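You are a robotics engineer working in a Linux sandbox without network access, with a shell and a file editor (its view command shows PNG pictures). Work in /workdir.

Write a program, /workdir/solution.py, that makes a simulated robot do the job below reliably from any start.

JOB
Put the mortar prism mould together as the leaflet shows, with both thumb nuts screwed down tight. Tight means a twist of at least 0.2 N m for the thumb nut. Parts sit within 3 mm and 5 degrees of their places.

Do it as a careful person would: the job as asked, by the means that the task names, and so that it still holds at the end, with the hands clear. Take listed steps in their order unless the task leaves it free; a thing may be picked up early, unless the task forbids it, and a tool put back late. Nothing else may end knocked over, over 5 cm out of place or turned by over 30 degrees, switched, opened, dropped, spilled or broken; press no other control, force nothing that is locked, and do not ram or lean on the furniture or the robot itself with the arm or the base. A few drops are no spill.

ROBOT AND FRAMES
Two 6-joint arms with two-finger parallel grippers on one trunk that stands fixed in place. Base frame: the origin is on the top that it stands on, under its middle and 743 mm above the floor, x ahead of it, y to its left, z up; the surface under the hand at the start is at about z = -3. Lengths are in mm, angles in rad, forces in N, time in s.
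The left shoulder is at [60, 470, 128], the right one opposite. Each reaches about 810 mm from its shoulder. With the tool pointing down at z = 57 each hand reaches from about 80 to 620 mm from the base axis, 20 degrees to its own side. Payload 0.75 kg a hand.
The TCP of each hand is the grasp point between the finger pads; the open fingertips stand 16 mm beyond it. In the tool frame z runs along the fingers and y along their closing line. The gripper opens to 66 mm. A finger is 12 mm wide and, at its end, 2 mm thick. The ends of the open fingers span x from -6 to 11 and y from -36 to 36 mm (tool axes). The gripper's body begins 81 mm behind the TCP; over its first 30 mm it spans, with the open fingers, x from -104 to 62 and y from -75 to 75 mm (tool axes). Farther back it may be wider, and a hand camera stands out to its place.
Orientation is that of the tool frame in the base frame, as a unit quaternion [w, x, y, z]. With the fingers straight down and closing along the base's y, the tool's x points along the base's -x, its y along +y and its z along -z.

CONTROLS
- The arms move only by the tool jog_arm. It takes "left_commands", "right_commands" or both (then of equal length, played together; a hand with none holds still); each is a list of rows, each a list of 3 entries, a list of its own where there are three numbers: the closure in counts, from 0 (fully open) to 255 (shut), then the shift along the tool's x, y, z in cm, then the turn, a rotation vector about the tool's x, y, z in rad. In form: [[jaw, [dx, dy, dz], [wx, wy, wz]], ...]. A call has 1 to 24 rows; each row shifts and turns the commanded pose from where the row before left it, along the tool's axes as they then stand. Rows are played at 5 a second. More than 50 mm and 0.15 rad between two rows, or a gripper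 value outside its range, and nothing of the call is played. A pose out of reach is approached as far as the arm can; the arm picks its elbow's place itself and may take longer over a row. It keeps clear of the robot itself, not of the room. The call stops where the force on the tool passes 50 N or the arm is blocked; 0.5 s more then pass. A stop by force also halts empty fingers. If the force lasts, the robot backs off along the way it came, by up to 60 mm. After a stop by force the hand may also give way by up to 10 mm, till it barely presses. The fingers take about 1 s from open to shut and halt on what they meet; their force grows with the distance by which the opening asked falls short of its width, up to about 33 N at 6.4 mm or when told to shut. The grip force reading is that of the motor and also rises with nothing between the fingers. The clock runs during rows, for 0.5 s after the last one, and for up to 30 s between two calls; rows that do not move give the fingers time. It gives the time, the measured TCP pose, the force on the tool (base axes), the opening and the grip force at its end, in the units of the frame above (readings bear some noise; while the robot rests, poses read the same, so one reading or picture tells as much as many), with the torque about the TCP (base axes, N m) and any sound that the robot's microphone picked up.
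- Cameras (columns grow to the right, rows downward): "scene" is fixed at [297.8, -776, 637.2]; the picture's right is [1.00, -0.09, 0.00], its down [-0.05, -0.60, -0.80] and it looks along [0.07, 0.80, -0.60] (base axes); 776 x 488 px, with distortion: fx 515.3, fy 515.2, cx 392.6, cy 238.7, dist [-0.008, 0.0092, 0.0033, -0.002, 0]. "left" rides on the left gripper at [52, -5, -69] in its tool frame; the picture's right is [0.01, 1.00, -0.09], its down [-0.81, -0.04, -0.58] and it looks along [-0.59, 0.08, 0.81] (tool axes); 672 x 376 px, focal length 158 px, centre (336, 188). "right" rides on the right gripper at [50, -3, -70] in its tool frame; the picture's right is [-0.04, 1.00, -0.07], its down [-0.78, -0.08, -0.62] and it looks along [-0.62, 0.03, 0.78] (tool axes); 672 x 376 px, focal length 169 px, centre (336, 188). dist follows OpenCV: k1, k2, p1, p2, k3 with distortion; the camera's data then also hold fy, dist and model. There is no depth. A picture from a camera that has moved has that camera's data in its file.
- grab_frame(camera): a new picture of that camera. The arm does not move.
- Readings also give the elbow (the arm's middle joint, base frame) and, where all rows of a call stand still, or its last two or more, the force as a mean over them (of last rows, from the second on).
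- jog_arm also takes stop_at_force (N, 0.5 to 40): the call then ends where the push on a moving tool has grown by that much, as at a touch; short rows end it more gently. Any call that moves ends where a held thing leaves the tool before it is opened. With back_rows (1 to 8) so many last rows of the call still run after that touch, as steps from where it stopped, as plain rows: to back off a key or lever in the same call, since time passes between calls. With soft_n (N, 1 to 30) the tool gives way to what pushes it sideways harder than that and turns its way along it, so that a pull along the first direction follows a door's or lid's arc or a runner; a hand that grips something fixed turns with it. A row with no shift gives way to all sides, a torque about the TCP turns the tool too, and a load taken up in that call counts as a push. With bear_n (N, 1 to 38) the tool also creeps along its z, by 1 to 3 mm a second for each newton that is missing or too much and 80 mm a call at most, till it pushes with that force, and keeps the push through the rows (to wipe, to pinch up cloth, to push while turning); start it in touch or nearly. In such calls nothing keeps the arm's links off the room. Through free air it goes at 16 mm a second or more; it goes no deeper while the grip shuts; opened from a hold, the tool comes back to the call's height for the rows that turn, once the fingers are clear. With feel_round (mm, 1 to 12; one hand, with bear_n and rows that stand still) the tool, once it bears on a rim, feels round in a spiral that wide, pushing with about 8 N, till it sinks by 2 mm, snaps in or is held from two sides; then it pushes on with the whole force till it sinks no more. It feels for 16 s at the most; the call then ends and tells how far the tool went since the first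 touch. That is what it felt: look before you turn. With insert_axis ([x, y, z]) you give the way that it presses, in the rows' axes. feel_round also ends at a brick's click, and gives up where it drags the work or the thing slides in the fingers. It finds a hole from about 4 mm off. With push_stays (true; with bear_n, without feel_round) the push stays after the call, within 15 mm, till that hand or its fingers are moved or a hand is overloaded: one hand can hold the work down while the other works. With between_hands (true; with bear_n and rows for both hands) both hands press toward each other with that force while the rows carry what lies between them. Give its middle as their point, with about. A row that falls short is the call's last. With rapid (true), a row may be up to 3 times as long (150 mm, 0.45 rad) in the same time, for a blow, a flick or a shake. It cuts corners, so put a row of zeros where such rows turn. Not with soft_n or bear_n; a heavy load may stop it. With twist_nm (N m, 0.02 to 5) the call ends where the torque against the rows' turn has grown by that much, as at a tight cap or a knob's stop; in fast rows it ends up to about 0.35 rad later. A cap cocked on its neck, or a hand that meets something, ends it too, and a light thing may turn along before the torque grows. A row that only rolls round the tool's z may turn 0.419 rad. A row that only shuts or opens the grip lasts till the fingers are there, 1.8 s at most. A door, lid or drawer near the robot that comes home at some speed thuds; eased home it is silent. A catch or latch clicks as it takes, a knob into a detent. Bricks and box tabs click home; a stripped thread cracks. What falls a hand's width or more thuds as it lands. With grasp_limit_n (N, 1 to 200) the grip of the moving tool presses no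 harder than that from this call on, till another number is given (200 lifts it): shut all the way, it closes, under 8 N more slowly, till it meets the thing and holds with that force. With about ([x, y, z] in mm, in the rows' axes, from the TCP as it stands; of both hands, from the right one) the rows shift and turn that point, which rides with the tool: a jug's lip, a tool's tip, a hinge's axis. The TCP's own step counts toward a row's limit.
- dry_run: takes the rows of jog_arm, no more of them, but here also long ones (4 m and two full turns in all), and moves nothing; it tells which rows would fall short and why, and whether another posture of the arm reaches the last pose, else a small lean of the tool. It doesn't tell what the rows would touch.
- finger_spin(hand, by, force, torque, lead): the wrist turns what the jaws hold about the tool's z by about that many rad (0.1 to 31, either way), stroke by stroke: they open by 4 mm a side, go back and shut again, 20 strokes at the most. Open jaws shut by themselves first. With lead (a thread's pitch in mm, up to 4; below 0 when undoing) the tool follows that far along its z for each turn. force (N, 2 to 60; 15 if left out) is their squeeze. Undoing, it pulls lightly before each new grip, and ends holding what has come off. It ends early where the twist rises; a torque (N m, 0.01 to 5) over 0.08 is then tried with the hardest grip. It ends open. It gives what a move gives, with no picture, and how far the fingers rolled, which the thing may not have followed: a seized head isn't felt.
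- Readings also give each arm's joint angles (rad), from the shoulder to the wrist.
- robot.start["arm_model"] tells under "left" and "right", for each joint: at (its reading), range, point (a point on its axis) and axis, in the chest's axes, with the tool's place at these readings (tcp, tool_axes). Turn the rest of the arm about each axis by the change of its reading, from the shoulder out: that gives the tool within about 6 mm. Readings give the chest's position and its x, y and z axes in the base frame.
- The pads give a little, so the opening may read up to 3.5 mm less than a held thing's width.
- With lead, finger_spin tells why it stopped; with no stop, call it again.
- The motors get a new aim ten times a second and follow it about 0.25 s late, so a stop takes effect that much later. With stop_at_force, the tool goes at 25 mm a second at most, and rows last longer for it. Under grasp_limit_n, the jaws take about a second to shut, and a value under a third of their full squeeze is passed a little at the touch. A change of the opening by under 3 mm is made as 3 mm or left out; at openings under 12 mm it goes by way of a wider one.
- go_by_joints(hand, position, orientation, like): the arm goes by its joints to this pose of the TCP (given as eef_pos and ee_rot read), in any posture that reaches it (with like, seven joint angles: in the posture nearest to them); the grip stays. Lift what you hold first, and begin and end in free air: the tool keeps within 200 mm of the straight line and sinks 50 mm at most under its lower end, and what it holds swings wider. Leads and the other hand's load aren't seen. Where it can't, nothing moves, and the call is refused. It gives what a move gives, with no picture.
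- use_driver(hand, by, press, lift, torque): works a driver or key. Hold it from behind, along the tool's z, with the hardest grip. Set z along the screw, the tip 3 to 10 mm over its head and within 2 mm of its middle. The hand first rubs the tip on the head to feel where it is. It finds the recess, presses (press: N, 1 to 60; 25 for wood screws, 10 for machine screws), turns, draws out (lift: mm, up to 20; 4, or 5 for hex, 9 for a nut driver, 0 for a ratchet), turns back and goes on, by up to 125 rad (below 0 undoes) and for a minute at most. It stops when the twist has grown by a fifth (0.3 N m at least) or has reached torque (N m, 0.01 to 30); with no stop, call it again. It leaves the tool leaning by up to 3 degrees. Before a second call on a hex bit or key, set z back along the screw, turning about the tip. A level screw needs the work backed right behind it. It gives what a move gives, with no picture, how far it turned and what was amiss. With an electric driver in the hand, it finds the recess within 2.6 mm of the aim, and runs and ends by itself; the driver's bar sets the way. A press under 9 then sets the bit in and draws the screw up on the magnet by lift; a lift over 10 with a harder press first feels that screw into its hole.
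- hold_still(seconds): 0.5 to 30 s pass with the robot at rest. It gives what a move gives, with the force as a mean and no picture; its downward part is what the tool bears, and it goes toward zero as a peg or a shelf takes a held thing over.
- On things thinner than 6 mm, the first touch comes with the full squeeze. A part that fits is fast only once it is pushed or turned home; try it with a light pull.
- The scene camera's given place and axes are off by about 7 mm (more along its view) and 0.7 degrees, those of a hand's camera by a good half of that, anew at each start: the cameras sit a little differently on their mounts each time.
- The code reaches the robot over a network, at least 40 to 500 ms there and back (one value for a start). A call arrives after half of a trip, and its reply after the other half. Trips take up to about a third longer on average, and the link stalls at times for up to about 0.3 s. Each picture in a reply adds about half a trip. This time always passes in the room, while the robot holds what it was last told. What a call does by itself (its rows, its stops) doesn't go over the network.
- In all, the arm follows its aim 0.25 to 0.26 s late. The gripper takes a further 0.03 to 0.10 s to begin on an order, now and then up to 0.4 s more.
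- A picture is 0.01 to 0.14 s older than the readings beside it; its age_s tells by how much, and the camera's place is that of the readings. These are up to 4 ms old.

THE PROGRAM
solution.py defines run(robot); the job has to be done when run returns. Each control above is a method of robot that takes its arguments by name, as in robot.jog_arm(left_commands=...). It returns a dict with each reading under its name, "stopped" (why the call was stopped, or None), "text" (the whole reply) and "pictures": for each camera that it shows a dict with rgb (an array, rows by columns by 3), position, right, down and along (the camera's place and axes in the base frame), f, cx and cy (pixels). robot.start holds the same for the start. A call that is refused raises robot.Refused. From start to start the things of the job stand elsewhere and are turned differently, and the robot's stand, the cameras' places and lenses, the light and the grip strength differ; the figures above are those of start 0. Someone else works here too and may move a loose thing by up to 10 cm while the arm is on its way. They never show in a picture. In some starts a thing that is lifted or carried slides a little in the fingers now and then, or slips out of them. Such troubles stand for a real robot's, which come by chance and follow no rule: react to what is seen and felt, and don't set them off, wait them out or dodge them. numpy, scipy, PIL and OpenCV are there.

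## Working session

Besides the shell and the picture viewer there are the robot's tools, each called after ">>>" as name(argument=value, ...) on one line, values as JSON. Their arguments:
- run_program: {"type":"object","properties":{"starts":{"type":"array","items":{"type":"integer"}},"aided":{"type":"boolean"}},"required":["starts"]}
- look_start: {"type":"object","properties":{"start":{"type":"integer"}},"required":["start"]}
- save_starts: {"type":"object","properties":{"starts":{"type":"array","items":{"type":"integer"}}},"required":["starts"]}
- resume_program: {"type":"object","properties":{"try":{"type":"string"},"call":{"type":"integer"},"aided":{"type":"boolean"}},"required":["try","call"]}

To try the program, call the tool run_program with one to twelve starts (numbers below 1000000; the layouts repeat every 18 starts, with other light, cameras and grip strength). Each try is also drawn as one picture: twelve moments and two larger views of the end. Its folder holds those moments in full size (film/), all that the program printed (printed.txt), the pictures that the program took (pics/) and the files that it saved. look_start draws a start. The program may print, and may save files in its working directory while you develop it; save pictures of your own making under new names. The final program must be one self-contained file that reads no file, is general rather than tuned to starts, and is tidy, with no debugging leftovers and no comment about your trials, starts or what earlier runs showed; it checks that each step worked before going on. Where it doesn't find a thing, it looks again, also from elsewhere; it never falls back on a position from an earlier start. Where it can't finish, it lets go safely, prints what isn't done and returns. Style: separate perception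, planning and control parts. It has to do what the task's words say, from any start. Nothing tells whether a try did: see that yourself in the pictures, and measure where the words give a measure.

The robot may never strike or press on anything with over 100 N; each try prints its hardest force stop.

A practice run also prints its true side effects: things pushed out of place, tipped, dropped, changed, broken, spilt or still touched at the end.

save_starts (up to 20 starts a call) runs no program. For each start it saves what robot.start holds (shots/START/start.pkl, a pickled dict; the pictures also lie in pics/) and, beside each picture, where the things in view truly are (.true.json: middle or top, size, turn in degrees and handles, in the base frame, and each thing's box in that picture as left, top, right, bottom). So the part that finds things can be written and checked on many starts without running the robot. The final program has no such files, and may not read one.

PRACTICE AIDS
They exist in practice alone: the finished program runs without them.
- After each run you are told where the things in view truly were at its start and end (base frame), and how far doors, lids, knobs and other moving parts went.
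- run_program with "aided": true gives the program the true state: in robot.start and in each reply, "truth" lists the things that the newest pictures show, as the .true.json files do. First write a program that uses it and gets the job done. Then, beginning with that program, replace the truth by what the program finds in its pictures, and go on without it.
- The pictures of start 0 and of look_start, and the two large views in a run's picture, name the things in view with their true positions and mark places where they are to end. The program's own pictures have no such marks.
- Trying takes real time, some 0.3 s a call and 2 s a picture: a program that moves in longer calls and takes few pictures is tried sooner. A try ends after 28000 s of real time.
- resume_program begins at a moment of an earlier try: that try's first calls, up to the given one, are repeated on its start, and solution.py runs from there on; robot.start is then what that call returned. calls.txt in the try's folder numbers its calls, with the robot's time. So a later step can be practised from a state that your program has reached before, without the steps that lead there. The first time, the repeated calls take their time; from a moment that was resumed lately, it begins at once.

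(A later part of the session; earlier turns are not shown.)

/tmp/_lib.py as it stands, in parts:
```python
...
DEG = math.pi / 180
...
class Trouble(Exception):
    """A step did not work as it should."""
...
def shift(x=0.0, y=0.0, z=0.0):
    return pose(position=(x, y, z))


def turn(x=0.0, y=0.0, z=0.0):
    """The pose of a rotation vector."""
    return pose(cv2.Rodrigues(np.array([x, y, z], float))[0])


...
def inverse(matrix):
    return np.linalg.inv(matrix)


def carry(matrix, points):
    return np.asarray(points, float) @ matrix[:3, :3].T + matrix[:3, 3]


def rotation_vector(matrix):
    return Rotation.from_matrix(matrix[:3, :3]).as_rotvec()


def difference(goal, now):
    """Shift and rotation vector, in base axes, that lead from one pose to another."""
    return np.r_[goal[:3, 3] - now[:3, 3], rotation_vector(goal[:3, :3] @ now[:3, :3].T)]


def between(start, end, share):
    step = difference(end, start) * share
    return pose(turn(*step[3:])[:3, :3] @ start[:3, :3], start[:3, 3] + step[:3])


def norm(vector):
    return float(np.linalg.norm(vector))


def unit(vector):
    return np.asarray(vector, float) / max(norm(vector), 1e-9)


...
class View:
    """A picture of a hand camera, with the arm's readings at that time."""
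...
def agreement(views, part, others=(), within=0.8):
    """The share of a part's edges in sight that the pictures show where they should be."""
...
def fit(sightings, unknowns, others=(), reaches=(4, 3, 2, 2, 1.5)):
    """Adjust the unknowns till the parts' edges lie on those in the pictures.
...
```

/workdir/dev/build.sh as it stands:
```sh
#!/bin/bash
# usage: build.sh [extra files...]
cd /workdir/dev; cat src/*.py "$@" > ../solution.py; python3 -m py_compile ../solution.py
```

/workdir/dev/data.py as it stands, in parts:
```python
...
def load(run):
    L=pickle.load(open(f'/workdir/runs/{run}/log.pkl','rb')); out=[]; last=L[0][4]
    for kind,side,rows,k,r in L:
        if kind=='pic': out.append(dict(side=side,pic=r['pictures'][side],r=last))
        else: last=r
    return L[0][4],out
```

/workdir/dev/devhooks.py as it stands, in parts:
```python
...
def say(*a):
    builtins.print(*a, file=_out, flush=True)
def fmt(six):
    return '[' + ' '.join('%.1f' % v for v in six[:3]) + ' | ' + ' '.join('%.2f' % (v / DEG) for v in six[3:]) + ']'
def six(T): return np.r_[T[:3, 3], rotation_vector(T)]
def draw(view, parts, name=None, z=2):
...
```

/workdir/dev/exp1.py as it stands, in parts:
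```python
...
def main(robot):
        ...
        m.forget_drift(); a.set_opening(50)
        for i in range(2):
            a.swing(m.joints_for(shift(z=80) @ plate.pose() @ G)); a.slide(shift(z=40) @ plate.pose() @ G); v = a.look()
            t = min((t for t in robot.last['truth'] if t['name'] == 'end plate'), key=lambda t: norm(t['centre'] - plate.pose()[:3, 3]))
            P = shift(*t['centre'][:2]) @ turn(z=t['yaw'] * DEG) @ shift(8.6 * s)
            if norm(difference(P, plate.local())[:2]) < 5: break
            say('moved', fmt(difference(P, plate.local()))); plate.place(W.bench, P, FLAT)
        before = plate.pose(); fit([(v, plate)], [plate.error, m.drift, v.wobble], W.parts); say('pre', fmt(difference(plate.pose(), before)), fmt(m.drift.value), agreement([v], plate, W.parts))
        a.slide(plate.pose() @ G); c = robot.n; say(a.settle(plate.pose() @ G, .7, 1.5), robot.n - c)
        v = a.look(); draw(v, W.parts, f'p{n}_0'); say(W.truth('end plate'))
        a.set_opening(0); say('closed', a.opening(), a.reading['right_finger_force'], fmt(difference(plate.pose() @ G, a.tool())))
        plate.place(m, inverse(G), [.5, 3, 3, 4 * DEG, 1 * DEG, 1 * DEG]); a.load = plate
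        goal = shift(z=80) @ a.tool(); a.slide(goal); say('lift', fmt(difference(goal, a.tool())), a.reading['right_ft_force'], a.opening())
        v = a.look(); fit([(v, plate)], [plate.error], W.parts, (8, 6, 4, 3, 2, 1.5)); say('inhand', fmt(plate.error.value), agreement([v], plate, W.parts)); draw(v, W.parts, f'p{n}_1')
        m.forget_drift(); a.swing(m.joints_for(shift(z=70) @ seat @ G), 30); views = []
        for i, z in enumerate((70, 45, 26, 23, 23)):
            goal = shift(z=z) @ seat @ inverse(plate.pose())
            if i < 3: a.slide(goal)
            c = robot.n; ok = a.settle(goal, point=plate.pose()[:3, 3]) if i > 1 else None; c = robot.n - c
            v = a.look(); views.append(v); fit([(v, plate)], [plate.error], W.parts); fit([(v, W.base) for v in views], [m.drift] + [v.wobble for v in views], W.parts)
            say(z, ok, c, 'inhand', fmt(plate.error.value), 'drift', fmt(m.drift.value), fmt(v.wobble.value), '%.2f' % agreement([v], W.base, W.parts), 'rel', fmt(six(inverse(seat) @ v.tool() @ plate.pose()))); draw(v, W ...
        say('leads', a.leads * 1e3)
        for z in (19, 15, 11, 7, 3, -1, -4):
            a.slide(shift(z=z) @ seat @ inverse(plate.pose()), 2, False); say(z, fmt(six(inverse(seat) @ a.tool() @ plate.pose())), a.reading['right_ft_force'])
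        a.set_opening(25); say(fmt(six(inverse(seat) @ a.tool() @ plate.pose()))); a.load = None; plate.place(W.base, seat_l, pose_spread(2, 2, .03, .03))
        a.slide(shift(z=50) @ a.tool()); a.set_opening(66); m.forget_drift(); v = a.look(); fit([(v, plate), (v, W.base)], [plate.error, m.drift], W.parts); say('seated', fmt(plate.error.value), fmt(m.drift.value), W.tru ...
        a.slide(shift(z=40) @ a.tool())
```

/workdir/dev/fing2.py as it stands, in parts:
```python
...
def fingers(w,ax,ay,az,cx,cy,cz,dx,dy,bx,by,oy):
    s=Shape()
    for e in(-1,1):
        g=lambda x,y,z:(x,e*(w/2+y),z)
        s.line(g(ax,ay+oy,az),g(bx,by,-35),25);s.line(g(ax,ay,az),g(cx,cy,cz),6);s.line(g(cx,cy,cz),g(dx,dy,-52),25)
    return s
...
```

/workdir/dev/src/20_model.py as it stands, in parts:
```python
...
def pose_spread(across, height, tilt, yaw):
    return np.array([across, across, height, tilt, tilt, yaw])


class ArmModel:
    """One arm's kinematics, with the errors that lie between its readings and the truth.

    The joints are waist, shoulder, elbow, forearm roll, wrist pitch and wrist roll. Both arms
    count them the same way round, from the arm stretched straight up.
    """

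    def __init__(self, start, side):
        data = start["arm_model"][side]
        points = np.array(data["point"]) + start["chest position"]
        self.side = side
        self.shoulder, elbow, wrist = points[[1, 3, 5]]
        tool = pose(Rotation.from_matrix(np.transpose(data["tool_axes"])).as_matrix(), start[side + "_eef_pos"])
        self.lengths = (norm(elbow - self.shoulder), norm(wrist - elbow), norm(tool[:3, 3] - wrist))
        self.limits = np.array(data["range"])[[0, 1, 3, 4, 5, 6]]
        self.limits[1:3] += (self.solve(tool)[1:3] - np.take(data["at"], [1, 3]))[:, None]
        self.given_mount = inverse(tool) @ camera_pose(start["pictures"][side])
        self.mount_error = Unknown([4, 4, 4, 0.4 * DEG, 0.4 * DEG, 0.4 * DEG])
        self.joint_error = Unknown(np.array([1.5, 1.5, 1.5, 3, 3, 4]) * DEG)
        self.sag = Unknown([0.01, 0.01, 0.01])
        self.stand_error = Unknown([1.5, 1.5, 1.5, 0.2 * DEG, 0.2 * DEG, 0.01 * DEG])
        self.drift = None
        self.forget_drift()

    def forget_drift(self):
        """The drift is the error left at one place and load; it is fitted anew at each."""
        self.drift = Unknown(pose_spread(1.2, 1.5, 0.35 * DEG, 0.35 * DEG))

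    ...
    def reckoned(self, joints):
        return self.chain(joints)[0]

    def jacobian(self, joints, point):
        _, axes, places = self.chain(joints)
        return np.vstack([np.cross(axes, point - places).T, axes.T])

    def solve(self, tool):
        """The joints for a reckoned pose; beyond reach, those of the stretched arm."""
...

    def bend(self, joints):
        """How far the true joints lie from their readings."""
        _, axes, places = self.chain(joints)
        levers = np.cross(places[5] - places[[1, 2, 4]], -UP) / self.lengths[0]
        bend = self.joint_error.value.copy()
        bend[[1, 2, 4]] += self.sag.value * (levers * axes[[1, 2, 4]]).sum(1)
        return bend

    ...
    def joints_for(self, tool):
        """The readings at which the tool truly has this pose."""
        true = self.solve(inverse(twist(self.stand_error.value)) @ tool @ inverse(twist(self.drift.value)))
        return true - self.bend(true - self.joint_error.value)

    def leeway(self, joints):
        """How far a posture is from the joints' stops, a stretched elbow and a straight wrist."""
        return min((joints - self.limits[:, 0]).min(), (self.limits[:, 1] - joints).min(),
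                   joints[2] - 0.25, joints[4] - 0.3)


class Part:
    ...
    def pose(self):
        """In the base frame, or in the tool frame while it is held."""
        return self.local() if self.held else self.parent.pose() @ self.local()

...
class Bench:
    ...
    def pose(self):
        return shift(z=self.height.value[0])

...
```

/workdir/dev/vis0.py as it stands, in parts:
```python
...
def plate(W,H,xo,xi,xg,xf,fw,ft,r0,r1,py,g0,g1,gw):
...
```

```bash
cd /workdir/dev && python3 - <<'EOF'
s=open('src/20_model.py').read()
s=s.replace('''        self.limits = np.array(data["range"])[[0, 1, 3, 4, 5, 6]]
        self.limits[1:3] += (self.solve(tool)[1:3] - np.take(data["at"], [1, 3]))[:, None]
''','''        self.zero = (math.acos(unit(elbow - self.shoulder)[2]) * np.sign((elbow - self.shoulder)[:2] @ (wrist - self.shoulder)[:2]) - data["at"][1]) * np.array([0, 1, -1, 0, 0, 0])
        self.limits = np.take(data["range"], MOVING_JOINTS, 0) + self.zero[:, None]
''')
s=s.replace('''        self.zero = (math.acos(unit(elbow - self.shoulder)[2]) * np.sign((elbow - self.shoulder)[:2] @ (wrist - self.shoulder)[:2]) - data["at"][1]) * np.array([0, 1, -1, 0, 0, 0])
''','''        ahead, _, above = carry(turn(z=-data["at"][0]), elbow - self.shoulder)
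        self.zero = (math.atan2(ahead, above) - data["at"][1]) * np.array([0, 1, -1, 0, 0, 0])
''')
s=s.replace('''class ArmModel:''','''MOVING_JOINTS = [0, 1, 3, 4, 5, 6]


class ArmModel:''')
s=s.replace('''    def bend(self, joints):''','''    def read(self, reading):
        """The joints in a reply: the encoders' coarse steps, refined by the tool's position."""
        joints = np.take(reading[self.side + "_joint angles"], MOVING_JOINTS) + self.zero
        place = self.reckoned(joints)[:3, 3]
        effect = self.jacobian(joints, place)[:3]
        miss = reading[self.side + "_eef_pos"] - place
        return joints + effect.T @ np.linalg.solve(effect @ effect.T + 120 ** 2 * np.eye(3), miss)

    def bend(self, joints):''')
open('src/20_model.py','w').write(s)
EOF
cat > src/60_control.py <<'EOF'
# ======================================================================================
# Control
# ======================================================================================

FULL_OPENING = 66.0


class Dropped(Trouble):
    """The part is no longer between the fingers."""


class Arm:
    """Moves one arm.

    Its joints are soft and stick, so their aims lead the readings by an amount that is found by
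    feedback. Waist, shoulder and elbow stick most; the wrist makes up for their sideways error.
    """

    def __init__(self, robot, side):
        self.robot, self.side = robot, side
        self.model = ArmModel(robot.start, side)
        self.reading = robot.start
        self.aim = self.joints()
        self.wrist_lead = np.zeros(3)
        self.following = np.full(3, 0.5)     # the share of its last steps that each big joint made
        self.jaw = 0
        self.load = None

    def joints(self):
        return self.model.read(self.reading)

    def tool(self):
        return self.model.tool(self.joints())

    def opening(self):
        return self.reading[self.side + "_gripper_width"]

    def picture(self):
        return self.robot.grab_frame(camera=self.side)["pictures"][self.side]

    def look(self):
        return View(self.model, self.picture(), self.opening())

    def play(self, aims, **options):
        """Send the aim through these postures, one row each, or more rows where they lie far apart."""
        rows = []
        for aim in aims:
            for count in itertools.count(1):
                poses = [self.model.reckoned(joints) for joints in np.linspace(self.aim, aim, count + 1)]
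                steps = [inverse(a) @ b for a, b in zip(poses, poses[1:])]
                if all(norm(s[:3, 3]) < 45 and norm(rotation_vector(s)) < 0.145 for s in steps):
                    break
            rows += [[self.jaw, (s[:3, 3] / 10).tolist(), rotation_vector(s).tolist()] for s in steps]
            self.aim = np.array(aim)
        for first in range(0, len(rows), 24):
            self.reading = self.robot.jog_arm(**{self.side + "_commands": rows[first:first + 24]}, **options)
            if self.reading["stopped"]:
                self.aim = self.joints()
                break
        if self.load and self.opening() < 2.5:
            raise Dropped(f"the {self.load.name} slipped out of the {self.side} hand")
        if self.reading["stopped"]:
            raise Trouble(f"the {self.side} arm was stopped: {self.reading['stopped']}")

    def set_opening(self, opening, rows=1):
        self.jaw = round(255 * (1 - min(opening, FULL_OPENING) / FULL_OPENING))
        self.play([self.aim] * rows)

    def swing(self, joints, pace=40.0):
        """Go to a posture by the joints' shortest way, at about that many mm a row."""
        count = math.ceil(norm((joints - self.aim) * (550, 450, 350, 250, 250, 290)) / pace)
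        share = (1 - np.cos(np.linspace(0, math.pi, count + 3)[1:])) / 2
        self.play(self.aim + share[:, None] * (joints - self.aim))
        self.wrist_lead = (self.aim - self.joints())[3:]

    def slide(self, goal, pace=15.0):
        """Take the tool to a pose along a straight line, at about that many mm a row."""
        start, lead = self.tool(), self.aim - self.joints()
        gap = difference(goal, start)
        count = math.ceil(max(norm(gap[:3]), 200 * norm(gap[3:]), 1) / pace)
        path = [self.model.joints_for(between(start, goal, (k + 1) / count)) for k in range(count)]
        if min(self.model.leeway(joints) for joints in path) < -0.15:
            raise Trouble(f"the {self.side} arm can't reach there")
        self.play(np.add(path, lead))
        self.wrist_lead = (self.aim - self.joints())[3:]

    def nudge(self, miss, point, rise=0.0, stir=0.0):
        """One step of feedback that makes up for the miss at a point, and goes up or down by the rise.

        With stir, the wrist also takes the point round a circle that wide and twists a little.
        """
        before = self.joints()
        effect = self.model.jacobian(before, point)
        sideways = effect[[0, 1, 5]]
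        correction, travel = np.linalg.solve(effect, np.c_[miss, (0, 0, rise, 0, 0, 0)]).T[:, :3]
        slack = np.array([0.003, 0.002, 0.003])
        step = travel + 0.7 * (correction - correction.clip(-slack, slack))
        expected = self.following * step
        wrist = before[3:] + np.linalg.solve(sideways[:, 3:], miss[[0, 1, 5]] - sideways[:, :3] @ expected)
        aim = np.r_[self.aim[:3] + step, wrist + self.wrist_lead]
        angle = np.arange(14 if stir else 0) * math.pi / 5
        circle = stir * np.array([np.cos(angle), np.sin(angle), 0.012 * np.sin(1.5 * angle)])
        self.play([aim + np.r_[0, 0, 0, turns] for turns in np.linalg.solve(sideways[:, 3:], circle).T] + [aim])
        after = self.joints()
        self.wrist_lead += (0.8, 0.45, 0.9) * (wrist - after[3:])
        made = ((after - before)[:3] * step + 1e-6 * self.following) / (step ** 2 + 1e-6)
        self.following += 0.6 * (made.clip(0, 1) - self.following)

    def miss(self, goal, frame):
        """How far a frame that rides with the tool is from its goal, and where it is."""
        now = self.tool() @ frame
        return difference(goal, now), now[:3, 3]

    def settle(self, goal, frame=np.eye(4), across=0.8, height=1.5, tries=12):
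        """Nudge till the frame lies at its goal. Tells whether it got there."""
        for _ in range(tries):
            miss, point = self.miss(goal, frame)
            if (np.abs(miss) < pose_spread(across, height, 1.2 * DEG, 0.7 * DEG * across)).all():
                return True
            rise, miss[2] = miss[2] * (abs(miss[2]) > 0.7 * height), 0
            self.nudge(miss, point, rise + 0.5 * np.sign(rise))
        return False

    def lift(self, height, frame=np.eye(4)):
        """Go straight up out of a seat, without dragging on it while the joints take the load."""
        goal = shift(z=height) @ self.tool() @ frame
        self.following[:] = 0
        for _ in range(25):
            miss, point = self.miss(goal, frame)
            if miss[2] < 0:
                return
            miss[2] = 0
            self.nudge(miss, point, 5.0)
        raise Trouble(f"the {self.side} hand doesn't come up")

    def insert(self, seat, frame, entry, stop=0.0):
        """Lower a frame into its seat, or down to the stop height over it. Gives the height left.

        It waits to be in line before the height of the entry, and stirs gently where it hangs.
        """
        behind, stirs, waits = 0.0, 0, 0
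        for _ in range(70):
            miss, point = self.miss(seat, frame)
            height, miss[2] = -miss[2], 0
            if height < stop or (height < 2.8 and behind > 5) or stirs > 9:
                break
            off = norm(miss[:2]) + 50 * abs(miss[5])
            step = min(8.0, max(2.0, 0.5 * (height - entry - 3))) if height > entry - 3 else 3.5
            stir = 0.0
            if entry < height < entry + 2 + 2 * off and off > 0.9 + 0.05 * waits:
                step, waits = 0.0, waits + 1
            elif behind > 5:
                stirs += 1
                step, stir = 1.0, 0.9 + 0.25 * stirs
            say('     ins h %.1f' % height, fmt(miss), 'behind %.1f step %.1f stir %.1f' % (behind, step, stir), self.following, (self.aim - self.joints()) * 1e3, self.reading[self.side + '_ft_force'])  # DEV
            self.nudge(miss, point, -step, stir)
            sunk = height + self.miss(seat, frame)[0][2]
            behind = max(0.0, behind + step - sunk)
            stirs *= sunk < 2.5
        return -self.miss(seat, frame)[0][2]


EOF
python3 - <<'EOF'
s=open('exp1.py').read()
s=s.replace("say(a.settle(plate.pose() @ G, .7, 1.5), robot.n - c)","say(a.settle(plate.pose() @ G), robot.n - c)")
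s=s.replace("goal = shift(z=80) @ a.tool(); a.slide(goal);","goal = shift(z=80) @ a.tool(); c = robot.n; a.lift(8); say('lift0', robot.n - c, fmt(difference(goal, a.tool()))); a.slide(goal);")
i=s.index("        m.forget_drift(); a.swing(m.joints_for(shift(z=70)"); j=s.index("        a.set_opening(25)")
s=s[:i]+'''        m.forget_drift(); a.swing(m.joints_for(shift(z=85) @ seat @ G), 30); views = []
        for i, z in enumerate((48, 30)):
            goal = shift(z=z) @ seat @ inverse(plate.pose())
            if i == 0: a.slide(goal)
            else: a.insert(seat, plate.pose(), 20, z)
            v = a.look(); views.append(v); fit([(v, plate)], [plate.error], W.parts); fit([(v, W.base) for v in views], [m.drift] + [v.wobble for v in views], W.parts)
            say(z, 'inhand', fmt(plate.error.value), 'drift', fmt(m.drift.value), fmt(v.wobble.value), '%.2f' % agreement([v], W.base, W.parts), 'rel', fmt(six(inverse(seat) @ v.tool() @ plate.pose()))); draw(v, W.parts, f'p{n}_{2+i}')
        c = robot.n; h = a.insert(seat, plate.pose(), 20, -3); say('inserted', h, robot.n - c)
        if h > 10: return
'''+s[j:]
open('exp1.py','w').write(s)
EOF
./build.sh devhooks.py aided.py exp1.py
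```

```text
(no output)
```

>>> run_program(starts=[9,13,7,3], aided=true)

```text
start 9: the program ran to its end; ended at 179 s after 114 calls; force stops 0; side effects: none; picture: runs/010_start9/film.png
truly, at the start (base frame, mm): mould base middle [314.0, -98.0, 11.0], turned 85.0 degrees; end plate middle [261.0, -304.0, 16.0], turned 97.0 degrees; end plate middle [268.0, -402.0, 16.0], turned -86.0 degrees; mould divider middle [224.0, 273.0, 25.0], turned 2.0 degrees; mould divider middle [232.0, 225.0, 25.0], turned 2.0 degrees; mould divider middle [228.0, 174.0, 25.0], turned 2.0 degrees; mould divider middle [230.0, 125.0, 25.0], turned 2.0 degrees; thumb nut middle [401.0, 84.0, 8.0], turned 8.0 degrees; thumb nut middle [180.0, 304.0, 12.0], turned 65.0 degrees; leaflet middle [630.0, 33.0, 124.0], turned -87.0 degrees
truly, at the end (base frame, mm): mould base middle [314.0, -98.0, 11.0], turned 85.0 degrees; end plate middle [324.0, 11.0, 31.0], turned 85.0 degrees; end plate middle [303.0, -208.0, 31.0], turned -95.0 degrees; mould divider middle [224.0, 273.0, 25.0], turned 2.0 degrees; mould divider middle [232.0, 225.0, 25.0], turned 2.0 degrees; mould divider middle [228.0, 174.0, 25.0], turned 2.0 degrees; mould divider middle [230.0, 125.0, 25.0], turned 2.0 degrees; thumb nut middle [401.0, 84.0, 8.0], turned 8.0 degrees; thumb nut middle [180.0, 304.0, 12.0], turned 65.0 degrees; leaflet middle [630.0, 33.0, 124.0], turned -87.0 degrees

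start 13: the program ran to its end; ended at 174 s after 107 calls; force stops 0; side effects: none; picture: runs/010_start13/film.png
truly, at the start (base frame, mm): mould base middle [356.0, -118.0, 15.0], turned 90.0 degrees; end plate middle [246.0, -352.0, 19.0], turned -73.0 degrees; end plate middle [372.0, -435.0, 19.0], turned 105.0 degrees; mould divider middle [212.0, 229.0, 28.0], turned 3.0 degrees; mould divider middle [214.0, 181.0, 28.0], turned 3.0 degrees; mould divider middle [217.0, 134.0, 28.0], turned 3.0 degrees; mould divider middle [220.0, 86.0, 28.0], turned 3.0 degrees; thumb nut middle [371.0, 84.0, 21.0], turned 98.0 degrees; thumb nut middle [366.0, 176.0, 21.0], turned 125.0 degrees; leaflet middle [587.0, -106.0, 141.0], turned -87.0 degrees
truly, at the end (base frame, mm): mould base middle [356.0, -118.0, 15.0], turned 90.0 degrees; end plate middle [356.0, -12.0, 34.0], turned 90.0 degrees; end plate middle [356.0, -225.0, 34.0], turned -90.0 degrees; mould divider middle [212.0, 229.0, 28.0], turned 3.0 degrees; mould divider middle [214.0, 181.0, 28.0], turned 3.0 degrees; mould divider middle [217.0, 134.0, 28.0], turned 3.0 degrees; mould divider middle [220.0, 86.0, 28.0], turned 3.0 degrees; thumb nut middle [371.0, 84.0, 21.0], turned 98.0 degrees; thumb nut middle [366.0, 176.0, 21.0], turned 125.0 degrees; leaflet middle [587.0, -106.0, 141.0], turned -87.0 degrees

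start 7: the program ran to its end; ended at 117 s after 60 calls; force stops 0; side effects: prism end is still touched; picture: runs/010_start7/film.png
truly, at the start (base frame, mm): mould base middle [344.0, -39.0, 14.0], turned -38.0 degrees; end plate middle [366.0, -302.0, 17.0], turned -105.0 degrees; end plate middle [205.0, -437.0, 17.0], turned 178.0 degrees; mould divider middle [229.0, 271.0, 26.0], turned 5.0 degrees; mould divider middle [228.0, 228.0, 26.0], turned 5.0 degrees; mould divider middle [232.0, 184.0, 26.0], turned 5.0 degrees; mould divider middle [236.0, 140.0, 26.0], turned 5.0 degrees; thumb nut middle [384.0, 297.0, 16.0], turned -21.0 degrees; thumb nut middle [251.0, 340.0, 11.0], turned 34.0 degrees; leaflet middle [643.0, -139.0, 127.0], turned -87.0 degrees
truly, at the end (base frame, mm): mould base middle [344.0, -39.0, 14.0], turned -38.0 degrees; end plate middle [423.0, -99.0, 48.0], turned -38.0 degrees; end plate middle [205.0, -437.0, 17.0], turned 178.0 degrees; mould divider middle [229.0, 271.0, 26.0], turned 5.0 degrees; mould divider middle [228.0, 228.0, 26.0], turned 5.0 degrees; mould divider middle [232.0, 184.0, 26.0], turned 5.0 degrees; mould divider middle [236.0, 140.0, 26.0], turned 5.0 degrees; thumb nut middle [384.0, 297.0, 16.0], turned -21.0 degrees; thumb nut middle [251.0, 340.0, 11.0], turned 34.0 degrees; leaflet middle [643.0, -139.0, 127.0], turned -87.0 degrees

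start 3: the program ran to its end; ended at 115 s after 62 calls; force stops 0; side effects: prism end is still touched; picture: runs/010_start3/film.png
truly, at the start (base frame, mm): mould base middle [370.0, 0.0, 17.0], turned 169.0 degrees; end plate middle [352.0, -238.0, 21.0], turned -96.0 degrees; end plate middle [347.0, -408.0, 21.0], turned 132.0 degrees; mould divider middle [313.0, 348.0, 30.0], turned 3.0 degrees; mould divider middle [315.0, 300.0, 30.0], turned 3.0 degrees; mould divider middle [318.0, 252.0, 30.0], turned 3.0 degrees; mould divider middle [320.0, 203.0, 30.0], turned 3.0 degrees; thumb nut middle [502.0, 275.0, 18.0], turned -27.0 degrees; thumb nut middle [539.0, 382.0, 13.0], turned -109.0 degrees; leaflet middle [689.0, 110.0, 129.0], turned -82.0 degrees
truly, at the end (base frame, mm): mould base middle [370.0, 0.0, 17.0], turned 169.0 degrees; end plate middle [268.0, 27.0, 56.0], turned 169.0 degrees; end plate middle [347.0, -408.0, 21.0], turned 132.0 degrees; mould divider middle [313.0, 348.0, 30.0], turned 3.0 degrees; mould divider middle [315.0, 300.0, 30.0], turned 3.0 degrees; mould divider middle [318.0, 252.0, 30.0], turned 3.0 degrees; mould divider middle [320.0, 203.0, 30.0], turned 3.0 degrees; thumb nut middle [502.0, 275.0, 18.0], turned -27.0 degrees; thumb nut middle [539.0, 382.0, 13.0], turned -109.0 degrees; leaflet middle [689.0, 110.0, 129.0], turned -82.0 degrees
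```

```bash
cd /workdir; for s in 9 7 3; do echo == $s; grep -v '^   drift' runs/010_start$s/out.txt | cut -c1-190; done
```

```text
== 9
   #1 jog_arm None ['left hand out of reach, approached as far as the arm can: row 9 (row 9: joint 5 at its end (1 is at the shoulder); short by 5.0 mm and 0.035 rad)']
right mount [-0.2 3.4 -3.0 | 0.08 -0.31 0.29] 0.9088224656269198
right scale 1.0693243733900153 1.075 0.002076854811354858 z [-2.63] -6.0 joint [-1.2  -0.17 -0.08  3.51  1.3   1.52] sag [-1.05  3.71 -0.2 ] [0.1 -0.1 -0.0 | -0.14 0.14 -0.00] [-0.4 3.1 -2.8
grasp -1 10
pre [0.1 0.8 0.1 | -0.07 -0.04 -0.12] [-0.0 -0.0 0.0 | 0.20 -0.01 0.04] 0.8577804365679877
True 3
[([261.0, -304.0, 16.0], 97.0, 0), ([268.0, -402.0, 16.0], -86.0, 0)]
closed 11.8 33.2 [-1.6 0.3 -0.4 | 0.46 0.76 0.26]
lift0 4 [-3.3 -2.2 69.7 | -1.21 1.33 -0.08]
lift [-0.8 0.9 0.3 | 0.06 0.13 0.39] [0.0, -0.9, -13.6] 11.8
inhand [0.3 2.0 -0.1 | 0.63 -0.78 0.08] 0.8600187767854127
48 inhand [0.2 2.1 -0.1 | 0.68 -0.58 0.15] drift [-0.5 -0.4 0.8 | -0.14 -0.15 -0.02] [-0.0 -0.0 0.0 | -0.01 -0.01 -0.00] 0.77 rel [1.9 -2.9 53.3 | -0.11 -0.61 -0.33]
     ins h 54.8 [-3.2 -1.9 0.0 | -0.66 0.20 0.31] behind 0.0 step 8.0 stir 0.0 [0.14 0.9  0.41] [  8.54 -11.19  13.19   3.6  -12.83   2.86] [1.7, 1.8, -2.9]
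     ins h 40.3 [1.8 4.6 0.0 | 0.96 -0.97 0.39] behind 0.0 step 8.0 stir 0.0 [0.2  0.96 0.76] [  9.14 -13.35  -4.29   8.1    1.37  -2.32] [5.6, 7.1, -4.0]
     ins h 34.2 [1.1 -0.6 0.0 | -0.16 -0.31 0.01] behind 1.9 step 5.6 stir 0.0 [0.68 0.59 0.84] [  6.11 -11.38  -1.76   9.7   -4.44  -3.07] [4.7, 6.0, -4.0]
30 inhand [0.2 2.1 -0.1 | 0.71 -0.67 0.10] drift [-0.6 -0.5 0.8 | -0.16 -0.15 -0.04] [-0.1 -0.0 0.0 | -0.00 -0.02 -0.03] 0.74 rel [-0.3 1.3 28.1 | 0.28 -0.31 -0.04]
     ins h 28.2 [1.2 -0.2 0.0 | -0.34 -0.28 -0.00] behind 0.0 step 2.6 stir 0.0 [0.68 0.27 0.93] [ 6.21 -8.95 -7.81  3.75  1.73  0.06] [2.9, 5.8, -3.6]
     ins h 27.9 [0.2 -1.4 0.0 | -0.64 -0.08 0.02] behind 2.3 step 2.4 stir 0.0 [0.68 0.15 0.75] [ 6.54 -5.84 -7.01  0.16  1.15  1.  ] [-1.4, -2.9, -4.5]
     ins h 24.7 [-1.2 0.2 0.0 | -0.33 0.34 0.03] behind 1.6 step 2.0 stir 0.0 [0.68 0.06 0.9 ] [  6.39  -2.13 -16.14   6.21  11.99   1.27] [-1.1, -1.7, -4.5]
     ins h 21.0 [0.2 2.2 0.0 | 0.41 -0.14 -0.06] behind 0.0 step 0.0 stir 0.0 [0.68 0.62 0.91] [  6.23  -5.35 -16.31   9.97  -0.51   0.56] [-10.9, -18.5, -9.4]
     ins h 21.1 [-1.1 -1.2 0.0 | -0.36 0.10 0.08] behind 0.1 step 0.0 stir 0.0 [0.68 0.62 0.91] [  6.5   -7.28 -12.99   9.24   6.24   0.56] [0.6, -0.4, -4.3]
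     ins h 20.9 [0.7 -0.8 0.0 | -0.10 -0.08 -0.09] behind 0.0 step 0.0 stir 0.0 [0.68 0.62 0.91] [  4.28  -8.02 -12.15  10.36   5.41  -0.4 ] [-5.6, -12.1, -7.6]
     ins h 20.9 [0.7 -0.8 0.0 | -0.11 -0.08 -0.09] behind 0.0 step 0.0 stir 0.0 [0.68 0.62 0.91] [  4.29  -7.5  -13.13   6.02   7.08   1.95] [-4.2, -7.0, -5.9]
     ins h 20.7 [1.7 0.7 0.0 | 0.27 -0.32 -0.15] behind 0.0 step 0.0 stir 0.0 [0.68 0.62 0.91] [  4.29  -8.08 -12.9    2.73  -0.33   3.86] [-10.0, -16.4, -7.7]
     ins h 20.1 [0.5 0.4 0.0 | 0.31 -0.08 -0.18] behind 0.0 step 2.0 stir 0.0 [0.68 0.62 0.91] [  4.13 -10.67  -9.45   3.22  -2.34   6.26] [-4.5, -8.4, -6.1]
     ins h 19.9 [-0.2 -1.4 0.0 | -0.01 0.36 -0.19] behind 1.8 step 2.0 stir 0.0 [0.68 0.55 0.46] [ 2.03 -9.97 -3.51  6.01  0.3   7.42] [1.3, 2.8, -0.1]
     ins h 18.4 [0.5 0.1 0.0 | 0.34 0.17 0.14] behind 2.3 step 2.0 stir 0.0 [0.68 0.41 0.69] [ 1.93 -9.14 -2.55  3.69  1.81  4.89] [2.8, 4.4, -2.9]
     ins h 17.8 [0.3 -0.2 0.0 | 0.25 0.23 0.18] behind 3.7 step 2.0 stir 0.0 [0.68 0.24 0.52] [ 1.93 -7.85  0.76  2.28 -1.08  2.36] [0.6, 2.4, -3.4]
     ins h 15.7 [0.8 0.3 0.0 | 0.48 0.36 0.06] behind 3.6 step 3.5 stir 0.0 [0.64 0.41 0.8 ] [-0.09 -7.47  0.68  5.05  0.66 -0.51] [-2.9, -4.6, -4.9]
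     ins h 13.5 [0.2 0.2 0.0 | 0.59 0.43 0.06] behind 4.9 step 3.5 stir 0.0 [0.35 0.76 0.32] [-1.63 -9.28  8.68  6.44 -7.09 -2.85] [-0.5, -0.4, -3.4]
     ins h 7.9 [1.1 -0.1 0.0 | 0.33 0.33 0.03] behind 2.8 step 3.5 stir 0.0 [0.22 0.52 0.73] [-3.07 -8.21  0.56  2.84 12.88 -0.63] [8.0, 13.6, -2.2]
     ins h 7.5 [1.0 -0.2 0.0 | 0.27 0.36 -0.06] behind 6.0 step 1.0 stir 1.1 [0.14 0.22 0.43] [-4.5  -5.49  5.99  0.04 -2.24  0.28] [0.9, 4.8, -2.6]
     ins h 2.3 [1.1 0.1 0.0 | 0.49 0.58 -0.03] behind 1.7 step 3.5 stir 0.0 [0.06 0.69 0.77] [-8.1  -8.56 -1.77  2.04 11.38 -0.53] [5.0, 9.4, -3.7]
     ins h 1.9 [0.9 0.1 0.0 | 0.48 0.60 -0.00] behind 4.8 step 3.5 stir 0.0 [0.09 0.38 0.39] [-10.71  -6.03   4.03  -1.55  -2.61  -0.18] [-4.4, -4.2, -3.2]
inserted 1.158036855902596 18
[-4.1 -3.9 0.6 | -0.80 0.91 -0.27]
seated [-0.1 -0.2 1.1 | -0.16 -0.53 -0.12] [-0.9 -0.5 1.1 | -0.11 -0.10 0.12] [([324.0, 11.0, 31.0], 85.0, 0), ([268.0, -402.0, 16.0], -86.0, 0)]
grasp -1 10
pre [-0.0 1.0 -0.1 | -0.02 -0.01 -0.14] [0.0 0.0 -0.1 | 0.62 0.30 0.11] 0.87641406763257
True 1
[([324.0, 11.0, 31.0], 85.0, 0), ([268.0, -402.0, 16.0], -86.0, 0)]
closed 11.8 33.0 [0.4 -0.9 0.9 | -0.36 0.00 -0.56]
lift0 4 [-4.2 -2.2 68.3 | -0.59 1.77 -0.29]
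lift [0.3 0.9 0.9 | 0.04 -0.04 0.55] [-0.6, 0.8, -14.7] 11.8
inhand [0.5 0.8 1.6 | -0.18 -1.14 -0.18] 0.8222788132517538
48 inhand [0.5 0.8 1.5 | -0.33 -1.34 -0.14] drift [-0.2 0.7 0.3 | -0.10 -0.01 0.07] [-0.0 0.0 0.0 | -0.01 -0.00 0.01] 0.64 rel [-6.5 3.9 51.7 | 0.12 0.40 -0.23]
     ins h 52.0 [-3.9 -6.1 0.0 | -0.30 0.03 0.20] behind 0.0 step 8.0 stir 0.0 [0.09 0.83 0.58] [ 8.19 -3.88 -2.8  -7.81  1.64  4.85] [1.9, -0.1, -2.6]
     ins h 41.5 [3.4 4.7 0.0 | 1.42 -0.88 0.04] behind 0.0 step 8.0 stir 0.0 [0.09 0.78 0.83] [  5.9   -4.31 -12.68  -1.64  11.75  -2.81] [3.3, 1.6, -5.5]
     ins h 37.2 [-0.7 0.0 0.0 | 0.21 0.15 -0.17] behind 3.7 step 7.1 stir 0.0 [0.09 0.61 0.71] [ 6.34  1.48 -7.48 -3.89  2.9   4.85] [1.3, 0.5, -3.2]
30 inhand [0.5 0.8 1.5 | -0.32 -1.39 -0.11] drift [0.0 0.9 0.4 | 0.05 -0.15 -0.03] [0.0 -0.0 0.0 | 0.01 -0.02 -0.06] 0.47 rel [1.4 0.2 29.0 | -0.26 -0.58 0.08]
     ins h 29.2 [0.0 1.6 0.0 | 0.59 -0.37 -0.05] behind 0.0 step 3.1 stir 0.0 [0.09 0.85 0.74] [ 6.95 -3.38 -4.54 -2.38  3.74  3.26] [2.4, -0.5, -3.3]
     ins h 26.7 [-0.3 0.1 0.0 | 0.29 -0.15 -0.06] behind 0.6 step 2.0 stir 0.0 [0.09 0.94 0.69] [ 5.25 -3.57 -2.23  1.26  3.42  1.56] [2.1, 1.2, -3.5]
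     ins h 25.6 [0.5 0.8 0.0 | 0.33 -0.23 0.20] behind 1.5 step 2.0 stir 0.0 [0.09 0.63 0.74] [ 5.03 -2.15 -1.19  0.84  0.3  -1.24] [1.3, 1.1, -2.7]
     ins h 23.1 [1.2 2.1 0.0 | 0.37 -0.23 0.30] behind 1.0 step 0.0 stir 0.0 [0.09 0.42 0.89] [ 5.29  0.15 -6.37  1.84  1.93 -6.15] [1.1, 0.5, -3.2]
     ins h 22.2 [0.4 0.7 0.0 | 0.08 -0.06 -0.01] behind 0.1 step 2.0 stir 0.0 [0.09 0.42 0.89] [ 5.2  -1.23 -7.84  1.62  1.56 -4.97] [0.7, 0.4, -3.6]
     ins h 21.2 [-0.6 -0.6 0.0 | -0.18 0.17 -0.18] behind 1.1 step 0.0 stir 0.0 [0.09 0.54 0.61] [ 4.84  0.05 -5.91  2.18  3.05 -2.29] [1.5, 0.1, -3.2]
     ins h 20.3 [-0.3 0.1 0.0 | -0.16 0.19 -0.24] behind 0.2 step 2.0 stir 0.0 [0.09 0.54 0.61] [  4.9    0.74 -10.54   4.06   9.83  -0.65] [2.9, 2.2, -3.2]
     ins h 20.0 [-0.5 0.2 0.0 | -0.20 0.31 -0.22] behind 1.9 step 2.0 stir 0.0 [0.09 0.22 0.75] [  4.94   5.27 -10.35   5.77   5.98   2.08] [1.4, 0.5, -3.7]
     ins h 17.5 [-0.6 -0.5 0.0 | -0.38 0.17 -0.11] behind 1.4 step 2.0 stir 0.0 [0.09 0.69 0.9 ] [  6.38   4.72 -10.84   4.02  12.58   4.91] [2.1, 0.6, -3.5]
     ins h 16.5 [-0.5 -0.6 0.0 | -0.43 0.22 -0.22] behind 2.4 step 3.5 stir 0.0 [0.09 0.38 0.96] [  5.73   8.3  -11.37   5.58  12.2    6.64] [2.4, 0.8, -2.3]
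     ins h 12.2 [-0.6 0.5 0.0 | 0.01 0.10 0.66] behind 1.6 step 3.5 stir 0.0 [0.09 0.75 0.41] [ 6.08  3.15 -7.71 10.08  9.12 -7.12] [3.0, 0.5, -2.8]
     ins h 9.1 [-0.4 0.5 0.0 | 0.36 -0.26 -0.17] behind 2.0 step 3.5 stir 0.0 [0.09 0.9  0.17] [ 6.71  0.7  -2.72 10.73  6.84 -2.34] [3.2, -0.4, -3.8]
     ins h 7.0 [-0.8 0.2 0.0 | 0.28 -0.28 -0.16] behind 3.4 step 3.5 stir 0.0 [0.09 0.88 0.23] [ 7.81  1.4   2.13 11.79 10.42  0.47] [2.6, -2.2, -4.1]
     ins h 4.4 [-1.0 0.2 0.0 | 0.11 -0.14 -0.33] behind 4.3 step 3.5 stir 0.0 [0.09 0.7  0.64] [ 8.16  3.49  2.63 16.52 18.72  2.28] [6.4, 3.8, -2.2]
     ins h 3.0 [-0.8 0.2 0.0 | 0.12 -0.21 0.05] behind 6.4 step 1.0 stir 1.1 [0.07 0.61 0.31] [ 8.51  6.56  7.17 18.41  9.28  0.73] [6.2, 3.4, -1.2]
inserted 1.571232340409777 15
[0.2 -5.6 1.1 | -1.21 -0.31 -0.32]
seated [0.5 -0.2 0.8 | -0.19 -0.56 -0.11] [-1.4 1.4 1.1 | -0.00 0.11 0.02] [([324.0, 11.0, 31.0], 85.0, 0), ([303.0, -208.0, 31.0], -95.0, 0)]
== 7
right mount [-1.8 1.2 -8.9 | -0.10 -0.13 0.24] 0.8940618902933403
right scale 0.9422254796577114 0.95 0.0016332615695719948 z [4.02] -2.0 joint [-0.29 -0.22 -0.18  1.13  0.34  1.34] sag [ 3.5  -1.99 -4.43] [0.0 0.0 -0.4 | -0.11 -0.17 0.00] [-2.4 1.0 -8.7 |
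grasp 1 10
pre [-0.1 1.2 0.2 | 0.04 -0.00 0.06] [0.0 -0.0 -0.2 | -0.30 0.12 -0.05] 0.8490789454273195
True 0
[([366.0, -302.0, 17.0], -105.0, 0), ([205.0, -437.0, 17.0], 178.0, 0)]
closed 10.2 30.2 [0.2 -0.7 1.5 | 0.20 -0.08 -0.09]
lift0 6 [-1.8 -1.2 67.2 | -0.23 0.54 -0.03]
lift [1.2 0.1 0.7 | -0.02 0.04 0.14] [2.2, 0.6, -11.2] 10.2
inhand [0.1 0.5 0.5 | -0.16 -0.15 -0.15] 0.7882620166447829
48 inhand [0.1 0.4 0.8 | -0.32 -0.27 -0.13] drift [0.7 0.2 0.7 | 0.02 -0.11 0.05] [0.0 0.0 0.0 | 0.00 -0.01 0.00] 0.66 rel [-1.0 -2.0 35.1 | -1.23 -0.09 -0.07]
     ins h 35.3 [2.1 1.3 0.0 | 1.19 -0.77 0.08] behind 0.0 step 6.1 stir 0.0 [0.   0.79 0.78] [  3.71 -36.78   2.77  -1.21  -3.9   -6.54] [14.7, 16.3, -5.3]
30 inhand [0.2 0.3 0.9 | -0.33 -0.33 -0.14] drift [0.7 0.2 0.6 | 0.01 -0.11 0.06] [-0.0 -0.0 -0.0 | -0.01 0.00 0.01] 0.68 rel [-0.3 -1.2 27.8 | -0.83 -0.33 -0.08]
     ins h 27.6 [1.0 1.2 0.0 | 1.04 -0.36 -0.04] behind 0.0 step 2.3 stir 0.0 [0.   0.42 0.79] [  3.68 -44.47  10.24  -1.38  -8.18  -4.7 ] [15.6, 17.1, -6.6]
     ins h 26.0 [1.3 0.9 0.0 | 0.55 -0.14 -0.01] behind 0.7 step 2.0 stir 0.0 [0.01 0.77 0.91] [  4.1  -41.23   6.22  -4.06  -6.46  -3.45] [12.2, 13.3, -6.1]
     ins h 25.4 [-0.3 -0.4 0.0 | 0.26 0.34 -0.07] behind 2.1 step 2.0 stir 0.0 [0.01 0.46 0.62] [  3.52 -39.98   9.06  -2.43  -7.45  -2.82] [11.1, 11.8, -7.0]
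     ins h 22.1 [0.1 0.0 0.0 | 0.31 0.29 -0.08] behind 0.8 step 2.0 stir 0.0 [0.   0.42 0.85] [  3.33 -39.28   3.28  -2.84   1.28  -1.6 ] [16.4, 16.7, -7.0]
     ins h 20.8 [-0.0 -0.2 0.0 | 0.21 0.37 -0.09] behind 1.5 step 2.0 stir 0.0 [0.   0.17 0.94] [  3.07 -37.72   2.95  -3.1   -1.57  -0.14] [14.2, 16.5, -6.4]
     ins h 19.3 [-0.3 -0.2 0.0 | 0.17 0.42 -0.07] behind 2.0 step 2.0 stir 0.0 [0.05 0.19 0.96] [  3.18 -36.8    3.06  -3.41  -0.93   1.46] [13.5, 15.3, -5.5]
     ins h 18.9 [-0.5 -0.5 0.0 | 0.08 0.50 -0.08] behind 3.6 step 2.0 stir 0.0 [0.05 0.07 0.61] [  3.1  -35.38   5.92  -2.93  -2.06   2.64] [13.0, 14.4, -5.1]
     ins h 17.7 [-0.2 -0.0 0.0 | 0.16 0.43 -0.08] behind 4.4 step 2.0 stir 0.0 [0.05 0.03 0.84] [  3.12 -34.05   5.46  -2.74   0.8    3.89] [11.8, 12.7, -5.8]
     ins h 17.4 [-0.5 -0.4 0.0 | 0.07 0.51 -0.08] behind 6.1 step 1.0 stir 1.1 [0.05 0.07 0.47] [  3.16 -32.5    7.76  -2.37  -0.16   5.16] [12.1, 13.6, -4.7]
     ins h 15.3 [1.1 1.1 0.0 | 0.38 0.30 0.55] behind 5.0 step 1.0 stir 1.4 [0.05 0.03 0.79] [  3.21 -30.59  -0.75  -2.91   3.72  -4.74] [12.6, 13.5, -6.2]
     ins h 16.0 [1.3 0.3 0.0 | 0.19 0.15 -0.13] behind 6.7 step 1.0 stir 1.6 [0.05 0.01 0.88] [  2.85 -27.85  -0.85  -5.29  -4.09  -1.38] [0.2, 1.3, -8.4]
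     ins h 15.8 [0.7 0.3 0.0 | 0.24 0.43 0.27] behind 7.5 step 1.0 stir 1.9 [0.02 0.01 0.35] [  2.2  -25.4   -3.66  -5.29  -0.48  -6.81] [2.4, 2.3, -6.2]
     ins h 15.3 [0.0 0.1 0.0 | 0.29 0.65 -0.11] behind 8.0 step 1.0 stir 2.1 [0.01 0.05 0.14] [  0.56 -23.15  -7.23  -2.34   1.22  -5.87] [4.3, 5.3, -5.5]
     ins h 16.9 [-0.6 -0.4 0.0 | 0.09 0.65 -0.02] behind 10.6 step 1.0 stir 2.4 [0.37 0.02 0.66] [  0.54 -20.44  -3.89  -4.83  -3.41  -4.02] [-8.5, -10.3, -7.9]
     ins h 17.4 [-1.0 0.4 0.0 | 0.12 0.59 -0.03] behind 12.1 step 1.0 stir 2.6 [0.69 0.01 0.56] [  1.8  -17.85  -4.5   -3.36  -0.02  -2.34] [-6.5, -7.6, -6.8]
     ins h 17.3 [-0.8 -0.3 0.0 | -0.14 0.46 -0.01] behind 13.0 step 1.0 stir 2.9 [0.69 0.03 0.48] [  2.64 -15.74  -5.45  -3.8    3.04  -1.61] [-3.9, -3.7, -6.7]
     ins h 18.5 [-0.5 -0.9 0.0 | -0.29 0.32 0.11] behind 15.2 step 1.0 stir 3.1 [0.69 0.04 0.79] [  3.26 -13.65  -1.68  -5.88   0.63  -2.9 ] [-6.7, -6.8, -5.8]
     ins h 18.3 [0.5 0.1 0.0 | -0.04 0.07 0.05] behind 16.0 step 1.0 stir 3.4 [0.69 0.06 0.92] [  3.04 -12.2   -2.32  -6.31  -0.08  -3.81] [-7.0, -7.8, -6.1]
inserted 17.226539842317173 18
== 3
right mount [-7.0 -3.8 -4.9 | -0.07 1.12 -1.32] 0.6811568852023557
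right scale 1.0372348990558617 1.05 0.0023160228139934903 z [-1.22] 0.0 joint [ 0.55 -0.16  2.35 -0.48 -2.48  1.48] sag [-13.81   3.68  -5.16] [-0.1 0.1 -0.1 | 0.04 0.28 0.00] [-4.9 -2.7 -10
grasp 1 10
pre [-0.2 -0.8 0.0 | 0.00 -0.01 0.07] [-0.0 -0.0 0.2 | -0.02 0.02 -0.00] 0.13557021073765396
True 0
[([352.0, -238.0, 21.0], -96.0, 0), ([347.0, -408.0, 21.0], 132.0, 0)]
closed 11.2 33.0 [0.6 0.4 1.4 | 0.18 -0.13 0.17]
lift0 6 [-0.7 -0.6 69.5 | 0.04 0.17 -0.16]
lift [1.5 0.7 1.6 | 0.01 0.03 -0.12] [1.3, -0.3, -12.9] 11.2
inhand [1.2 1.8 -4.0 | 3.07 0.44 1.08] 0.43544195474729547
48 inhand [1.2 1.8 -3.9 | 3.12 0.49 1.06] drift [0.8 1.7 1.3 | -0.01 0.01 0.19] [0.0 0.1 0.0 | -0.00 0.00 0.02] 0.20 rel [-0.7 -6.2 45.8 | 0.12 0.29 0.02]
     ins h 45.8 [-2.1 -5.9 0.0 | 0.18 0.44 -0.13] behind 0.0 step 8.0 stir 0.0 [0.   0.83 0.79] [ -4.55 -19.25   5.37  14.54 -13.33   4.52] [3.8, 7.1, -4.7]
     ins h 30.7 [2.1 2.4 0.0 | 1.34 -0.21 -0.00] behind 0.0 step 3.8 stir 0.0 [0.12 0.42 0.91] [ -5.72 -26.13  -3.26   9.57   0.06   6.61] [5.9, 11.6, -6.1]
30 inhand [1.3 1.7 -4.8 | 2.31 0.31 1.02] drift [1.2 1.6 1.0 | -0.08 -0.05 0.23] [0.1 0.0 -0.1 | -0.05 0.01 -0.03] 0.30 rel [0.7 -1.5 27.4 | -0.42 -0.04 -0.61]
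     ins h 27.9 [0.2 -1.6 0.0 | -0.44 0.24 0.50] behind 0.0 step 2.5 stir 0.0 [0.18 0.42 0.75] [ -6.69 -26.49   2.4    7.93  -9.41  -0.27] [4.5, 11.8, -6.2]
     ins h 24.6 [-0.5 1.5 0.0 | 0.05 0.32 0.47] behind 0.0 step 0.0 stir 0.0 [0.18 0.17 0.9 ] [ -4.91 -22.88  -5.87   9.56  -2.99  -6.32] [2.0, 4.2, -8.0]
     ins h 24.8 [0.9 2.1 0.0 | 0.15 0.11 -0.08] behind 0.1 step 0.0 stir 0.0 [0.18 0.07 0.37] [ -4.95 -19.09 -11.65   9.92  -9.02  -4.52] [-1.5, -2.0, -8.7]
     ins h 25.0 [-0.2 -0.1 0.0 | -0.39 0.38 -0.04] behind 0.4 step 2.0 stir 0.0 [0.18 0.07 0.15] [ -4.91 -15.84 -17.71  10.53  -3.25  -3.91] [-1.7, -2.9, -7.9]
     ins h 25.2 [-0.6 -0.5 0.0 | -0.48 0.43 -0.02] behind 2.5 step 2.0 stir 0.0 [0.18 0.05 0.18] [ -4.77 -10.82 -19.96  11.24  -2.74  -3.48] [-2.8, -7.1, -7.4]
     ins h 26.5 [-0.7 -1.3 0.0 | -0.56 0.46 -0.05] behind 5.8 step 1.0 stir 1.1 [0.18 0.05 0.67] [ -5.11  -6.01 -17.8   12.11  -3.88  -3.21] [-7.2, -14.0, -8.0]
     ins h 27.4 [0.7 -1.6 0.0 | -0.57 -0.03 0.34] behind 7.8 step 1.0 stir 1.4 [0.18 0.05 0.87] [ -4.84  -3.21 -17.35   4.95  -1.8   -6.76] [-3.9, -4.7, -6.2]
     ins h 26.3 [-1.0 -0.5 0.0 | -0.07 0.30 0.25] behind 7.7 step 1.0 stir 1.6 [0.18 0.62 0.95] [ -4.99  -5.43 -13.56  10.09  -3.6  -12.3 ] [-1.7, -2.4, -5.1]
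     ins h 25.2 [0.2 -0.2 0.0 | 0.19 0.06 -0.38] behind 7.5 step 1.0 stir 1.9 [0.18 0.85 0.38] [-5.14 -8.91 -7.7   8.07 -8.5  -5.01] [-4.8, -8.3, -6.3]
     ins h 25.1 [-0.2 -1.3 0.0 | -0.09 0.07 0.06] behind 8.5 step 1.0 stir 2.1 [0.18 0.83 0.4 ] [-4.98 -8.45 -5.29  5.94 -0.44 -5.55] [0.2, 2.6, -3.5]
     ins h 23.6 [-0.2 0.7 0.0 | 0.35 0.07 0.09] behind 8.0 step 1.0 stir 2.4 [0.18 0.83 0.76] [-4.95 -8.36 -5.59  8.48 -2.98 -7.8 ] [-0.6, 0.5, -4.1]
     ins h 24.0 [-0.4 -1.5 0.0 | -0.19 0.15 -0.03] behind 9.4 step 0.0 stir 0.0 [0.18 0.59 0.41] [-4.89 -7.39 -3.35  6.39  0.6  -6.16] [-0.7, 1.0, -3.7]
     ins h 22.7 [1.3 2.2 0.0 | 0.72 -0.30 -0.08] behind 8.0 step 0.0 stir 0.0 [0.18 0.59 0.42] [ -4.6   -8.44  -3.8    5.2  -11.16  -4.88] [-4.1, -7.0, -5.6]
     ins h 22.7 [0.9 1.7 0.0 | 0.59 -0.12 -0.12] behind 8.1 step 0.0 stir 0.0 [0.18 0.59 0.41] [ -5.07  -8.14  -2.99   6.78 -13.79  -4.3 ] [-4.0, -6.9, -5.3]
     ins h 23.1 [-0.2 -0.7 0.0 | 0.01 0.10 -0.19] behind 8.4 step 1.0 stir 2.6 [0.18 0.59 0.16] [-4.66 -8.85 -1.47  4.69 -6.99  0.2 ] [-1.0, -0.7, -4.5]
     ins h 21.5 [-0.5 -0.5 0.0 | -0.01 0.11 0.35] behind 7.8 step 1.0 stir 2.9 [0.18 0.47 0.67] [-4.66 -8.14 -4.39  6.15  0.88 -6.36] [1.8, 3.3, -3.9]
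     ins h 21.2 [-0.3 -0.8 0.0 | -0.07 0.09 0.12] behind 8.5 step 1.0 stir 3.1 [0.18 0.55 0.38] [-4.6  -7.86 -2.74  5.35 -2.39 -7.41] [0.7, 3.0, -3.0]
     ins h 19.8 [0.6 0.4 0.0 | 0.24 -0.05 -0.03] behind 8.2 step 1.0 stir 3.4 [0.18 0.82 0.49] [-4.99 -8.42 -2.08  4.85 -4.76 -7.03] [-3.6, -4.3, -3.5]
inserted 18.954547692389838 18
```

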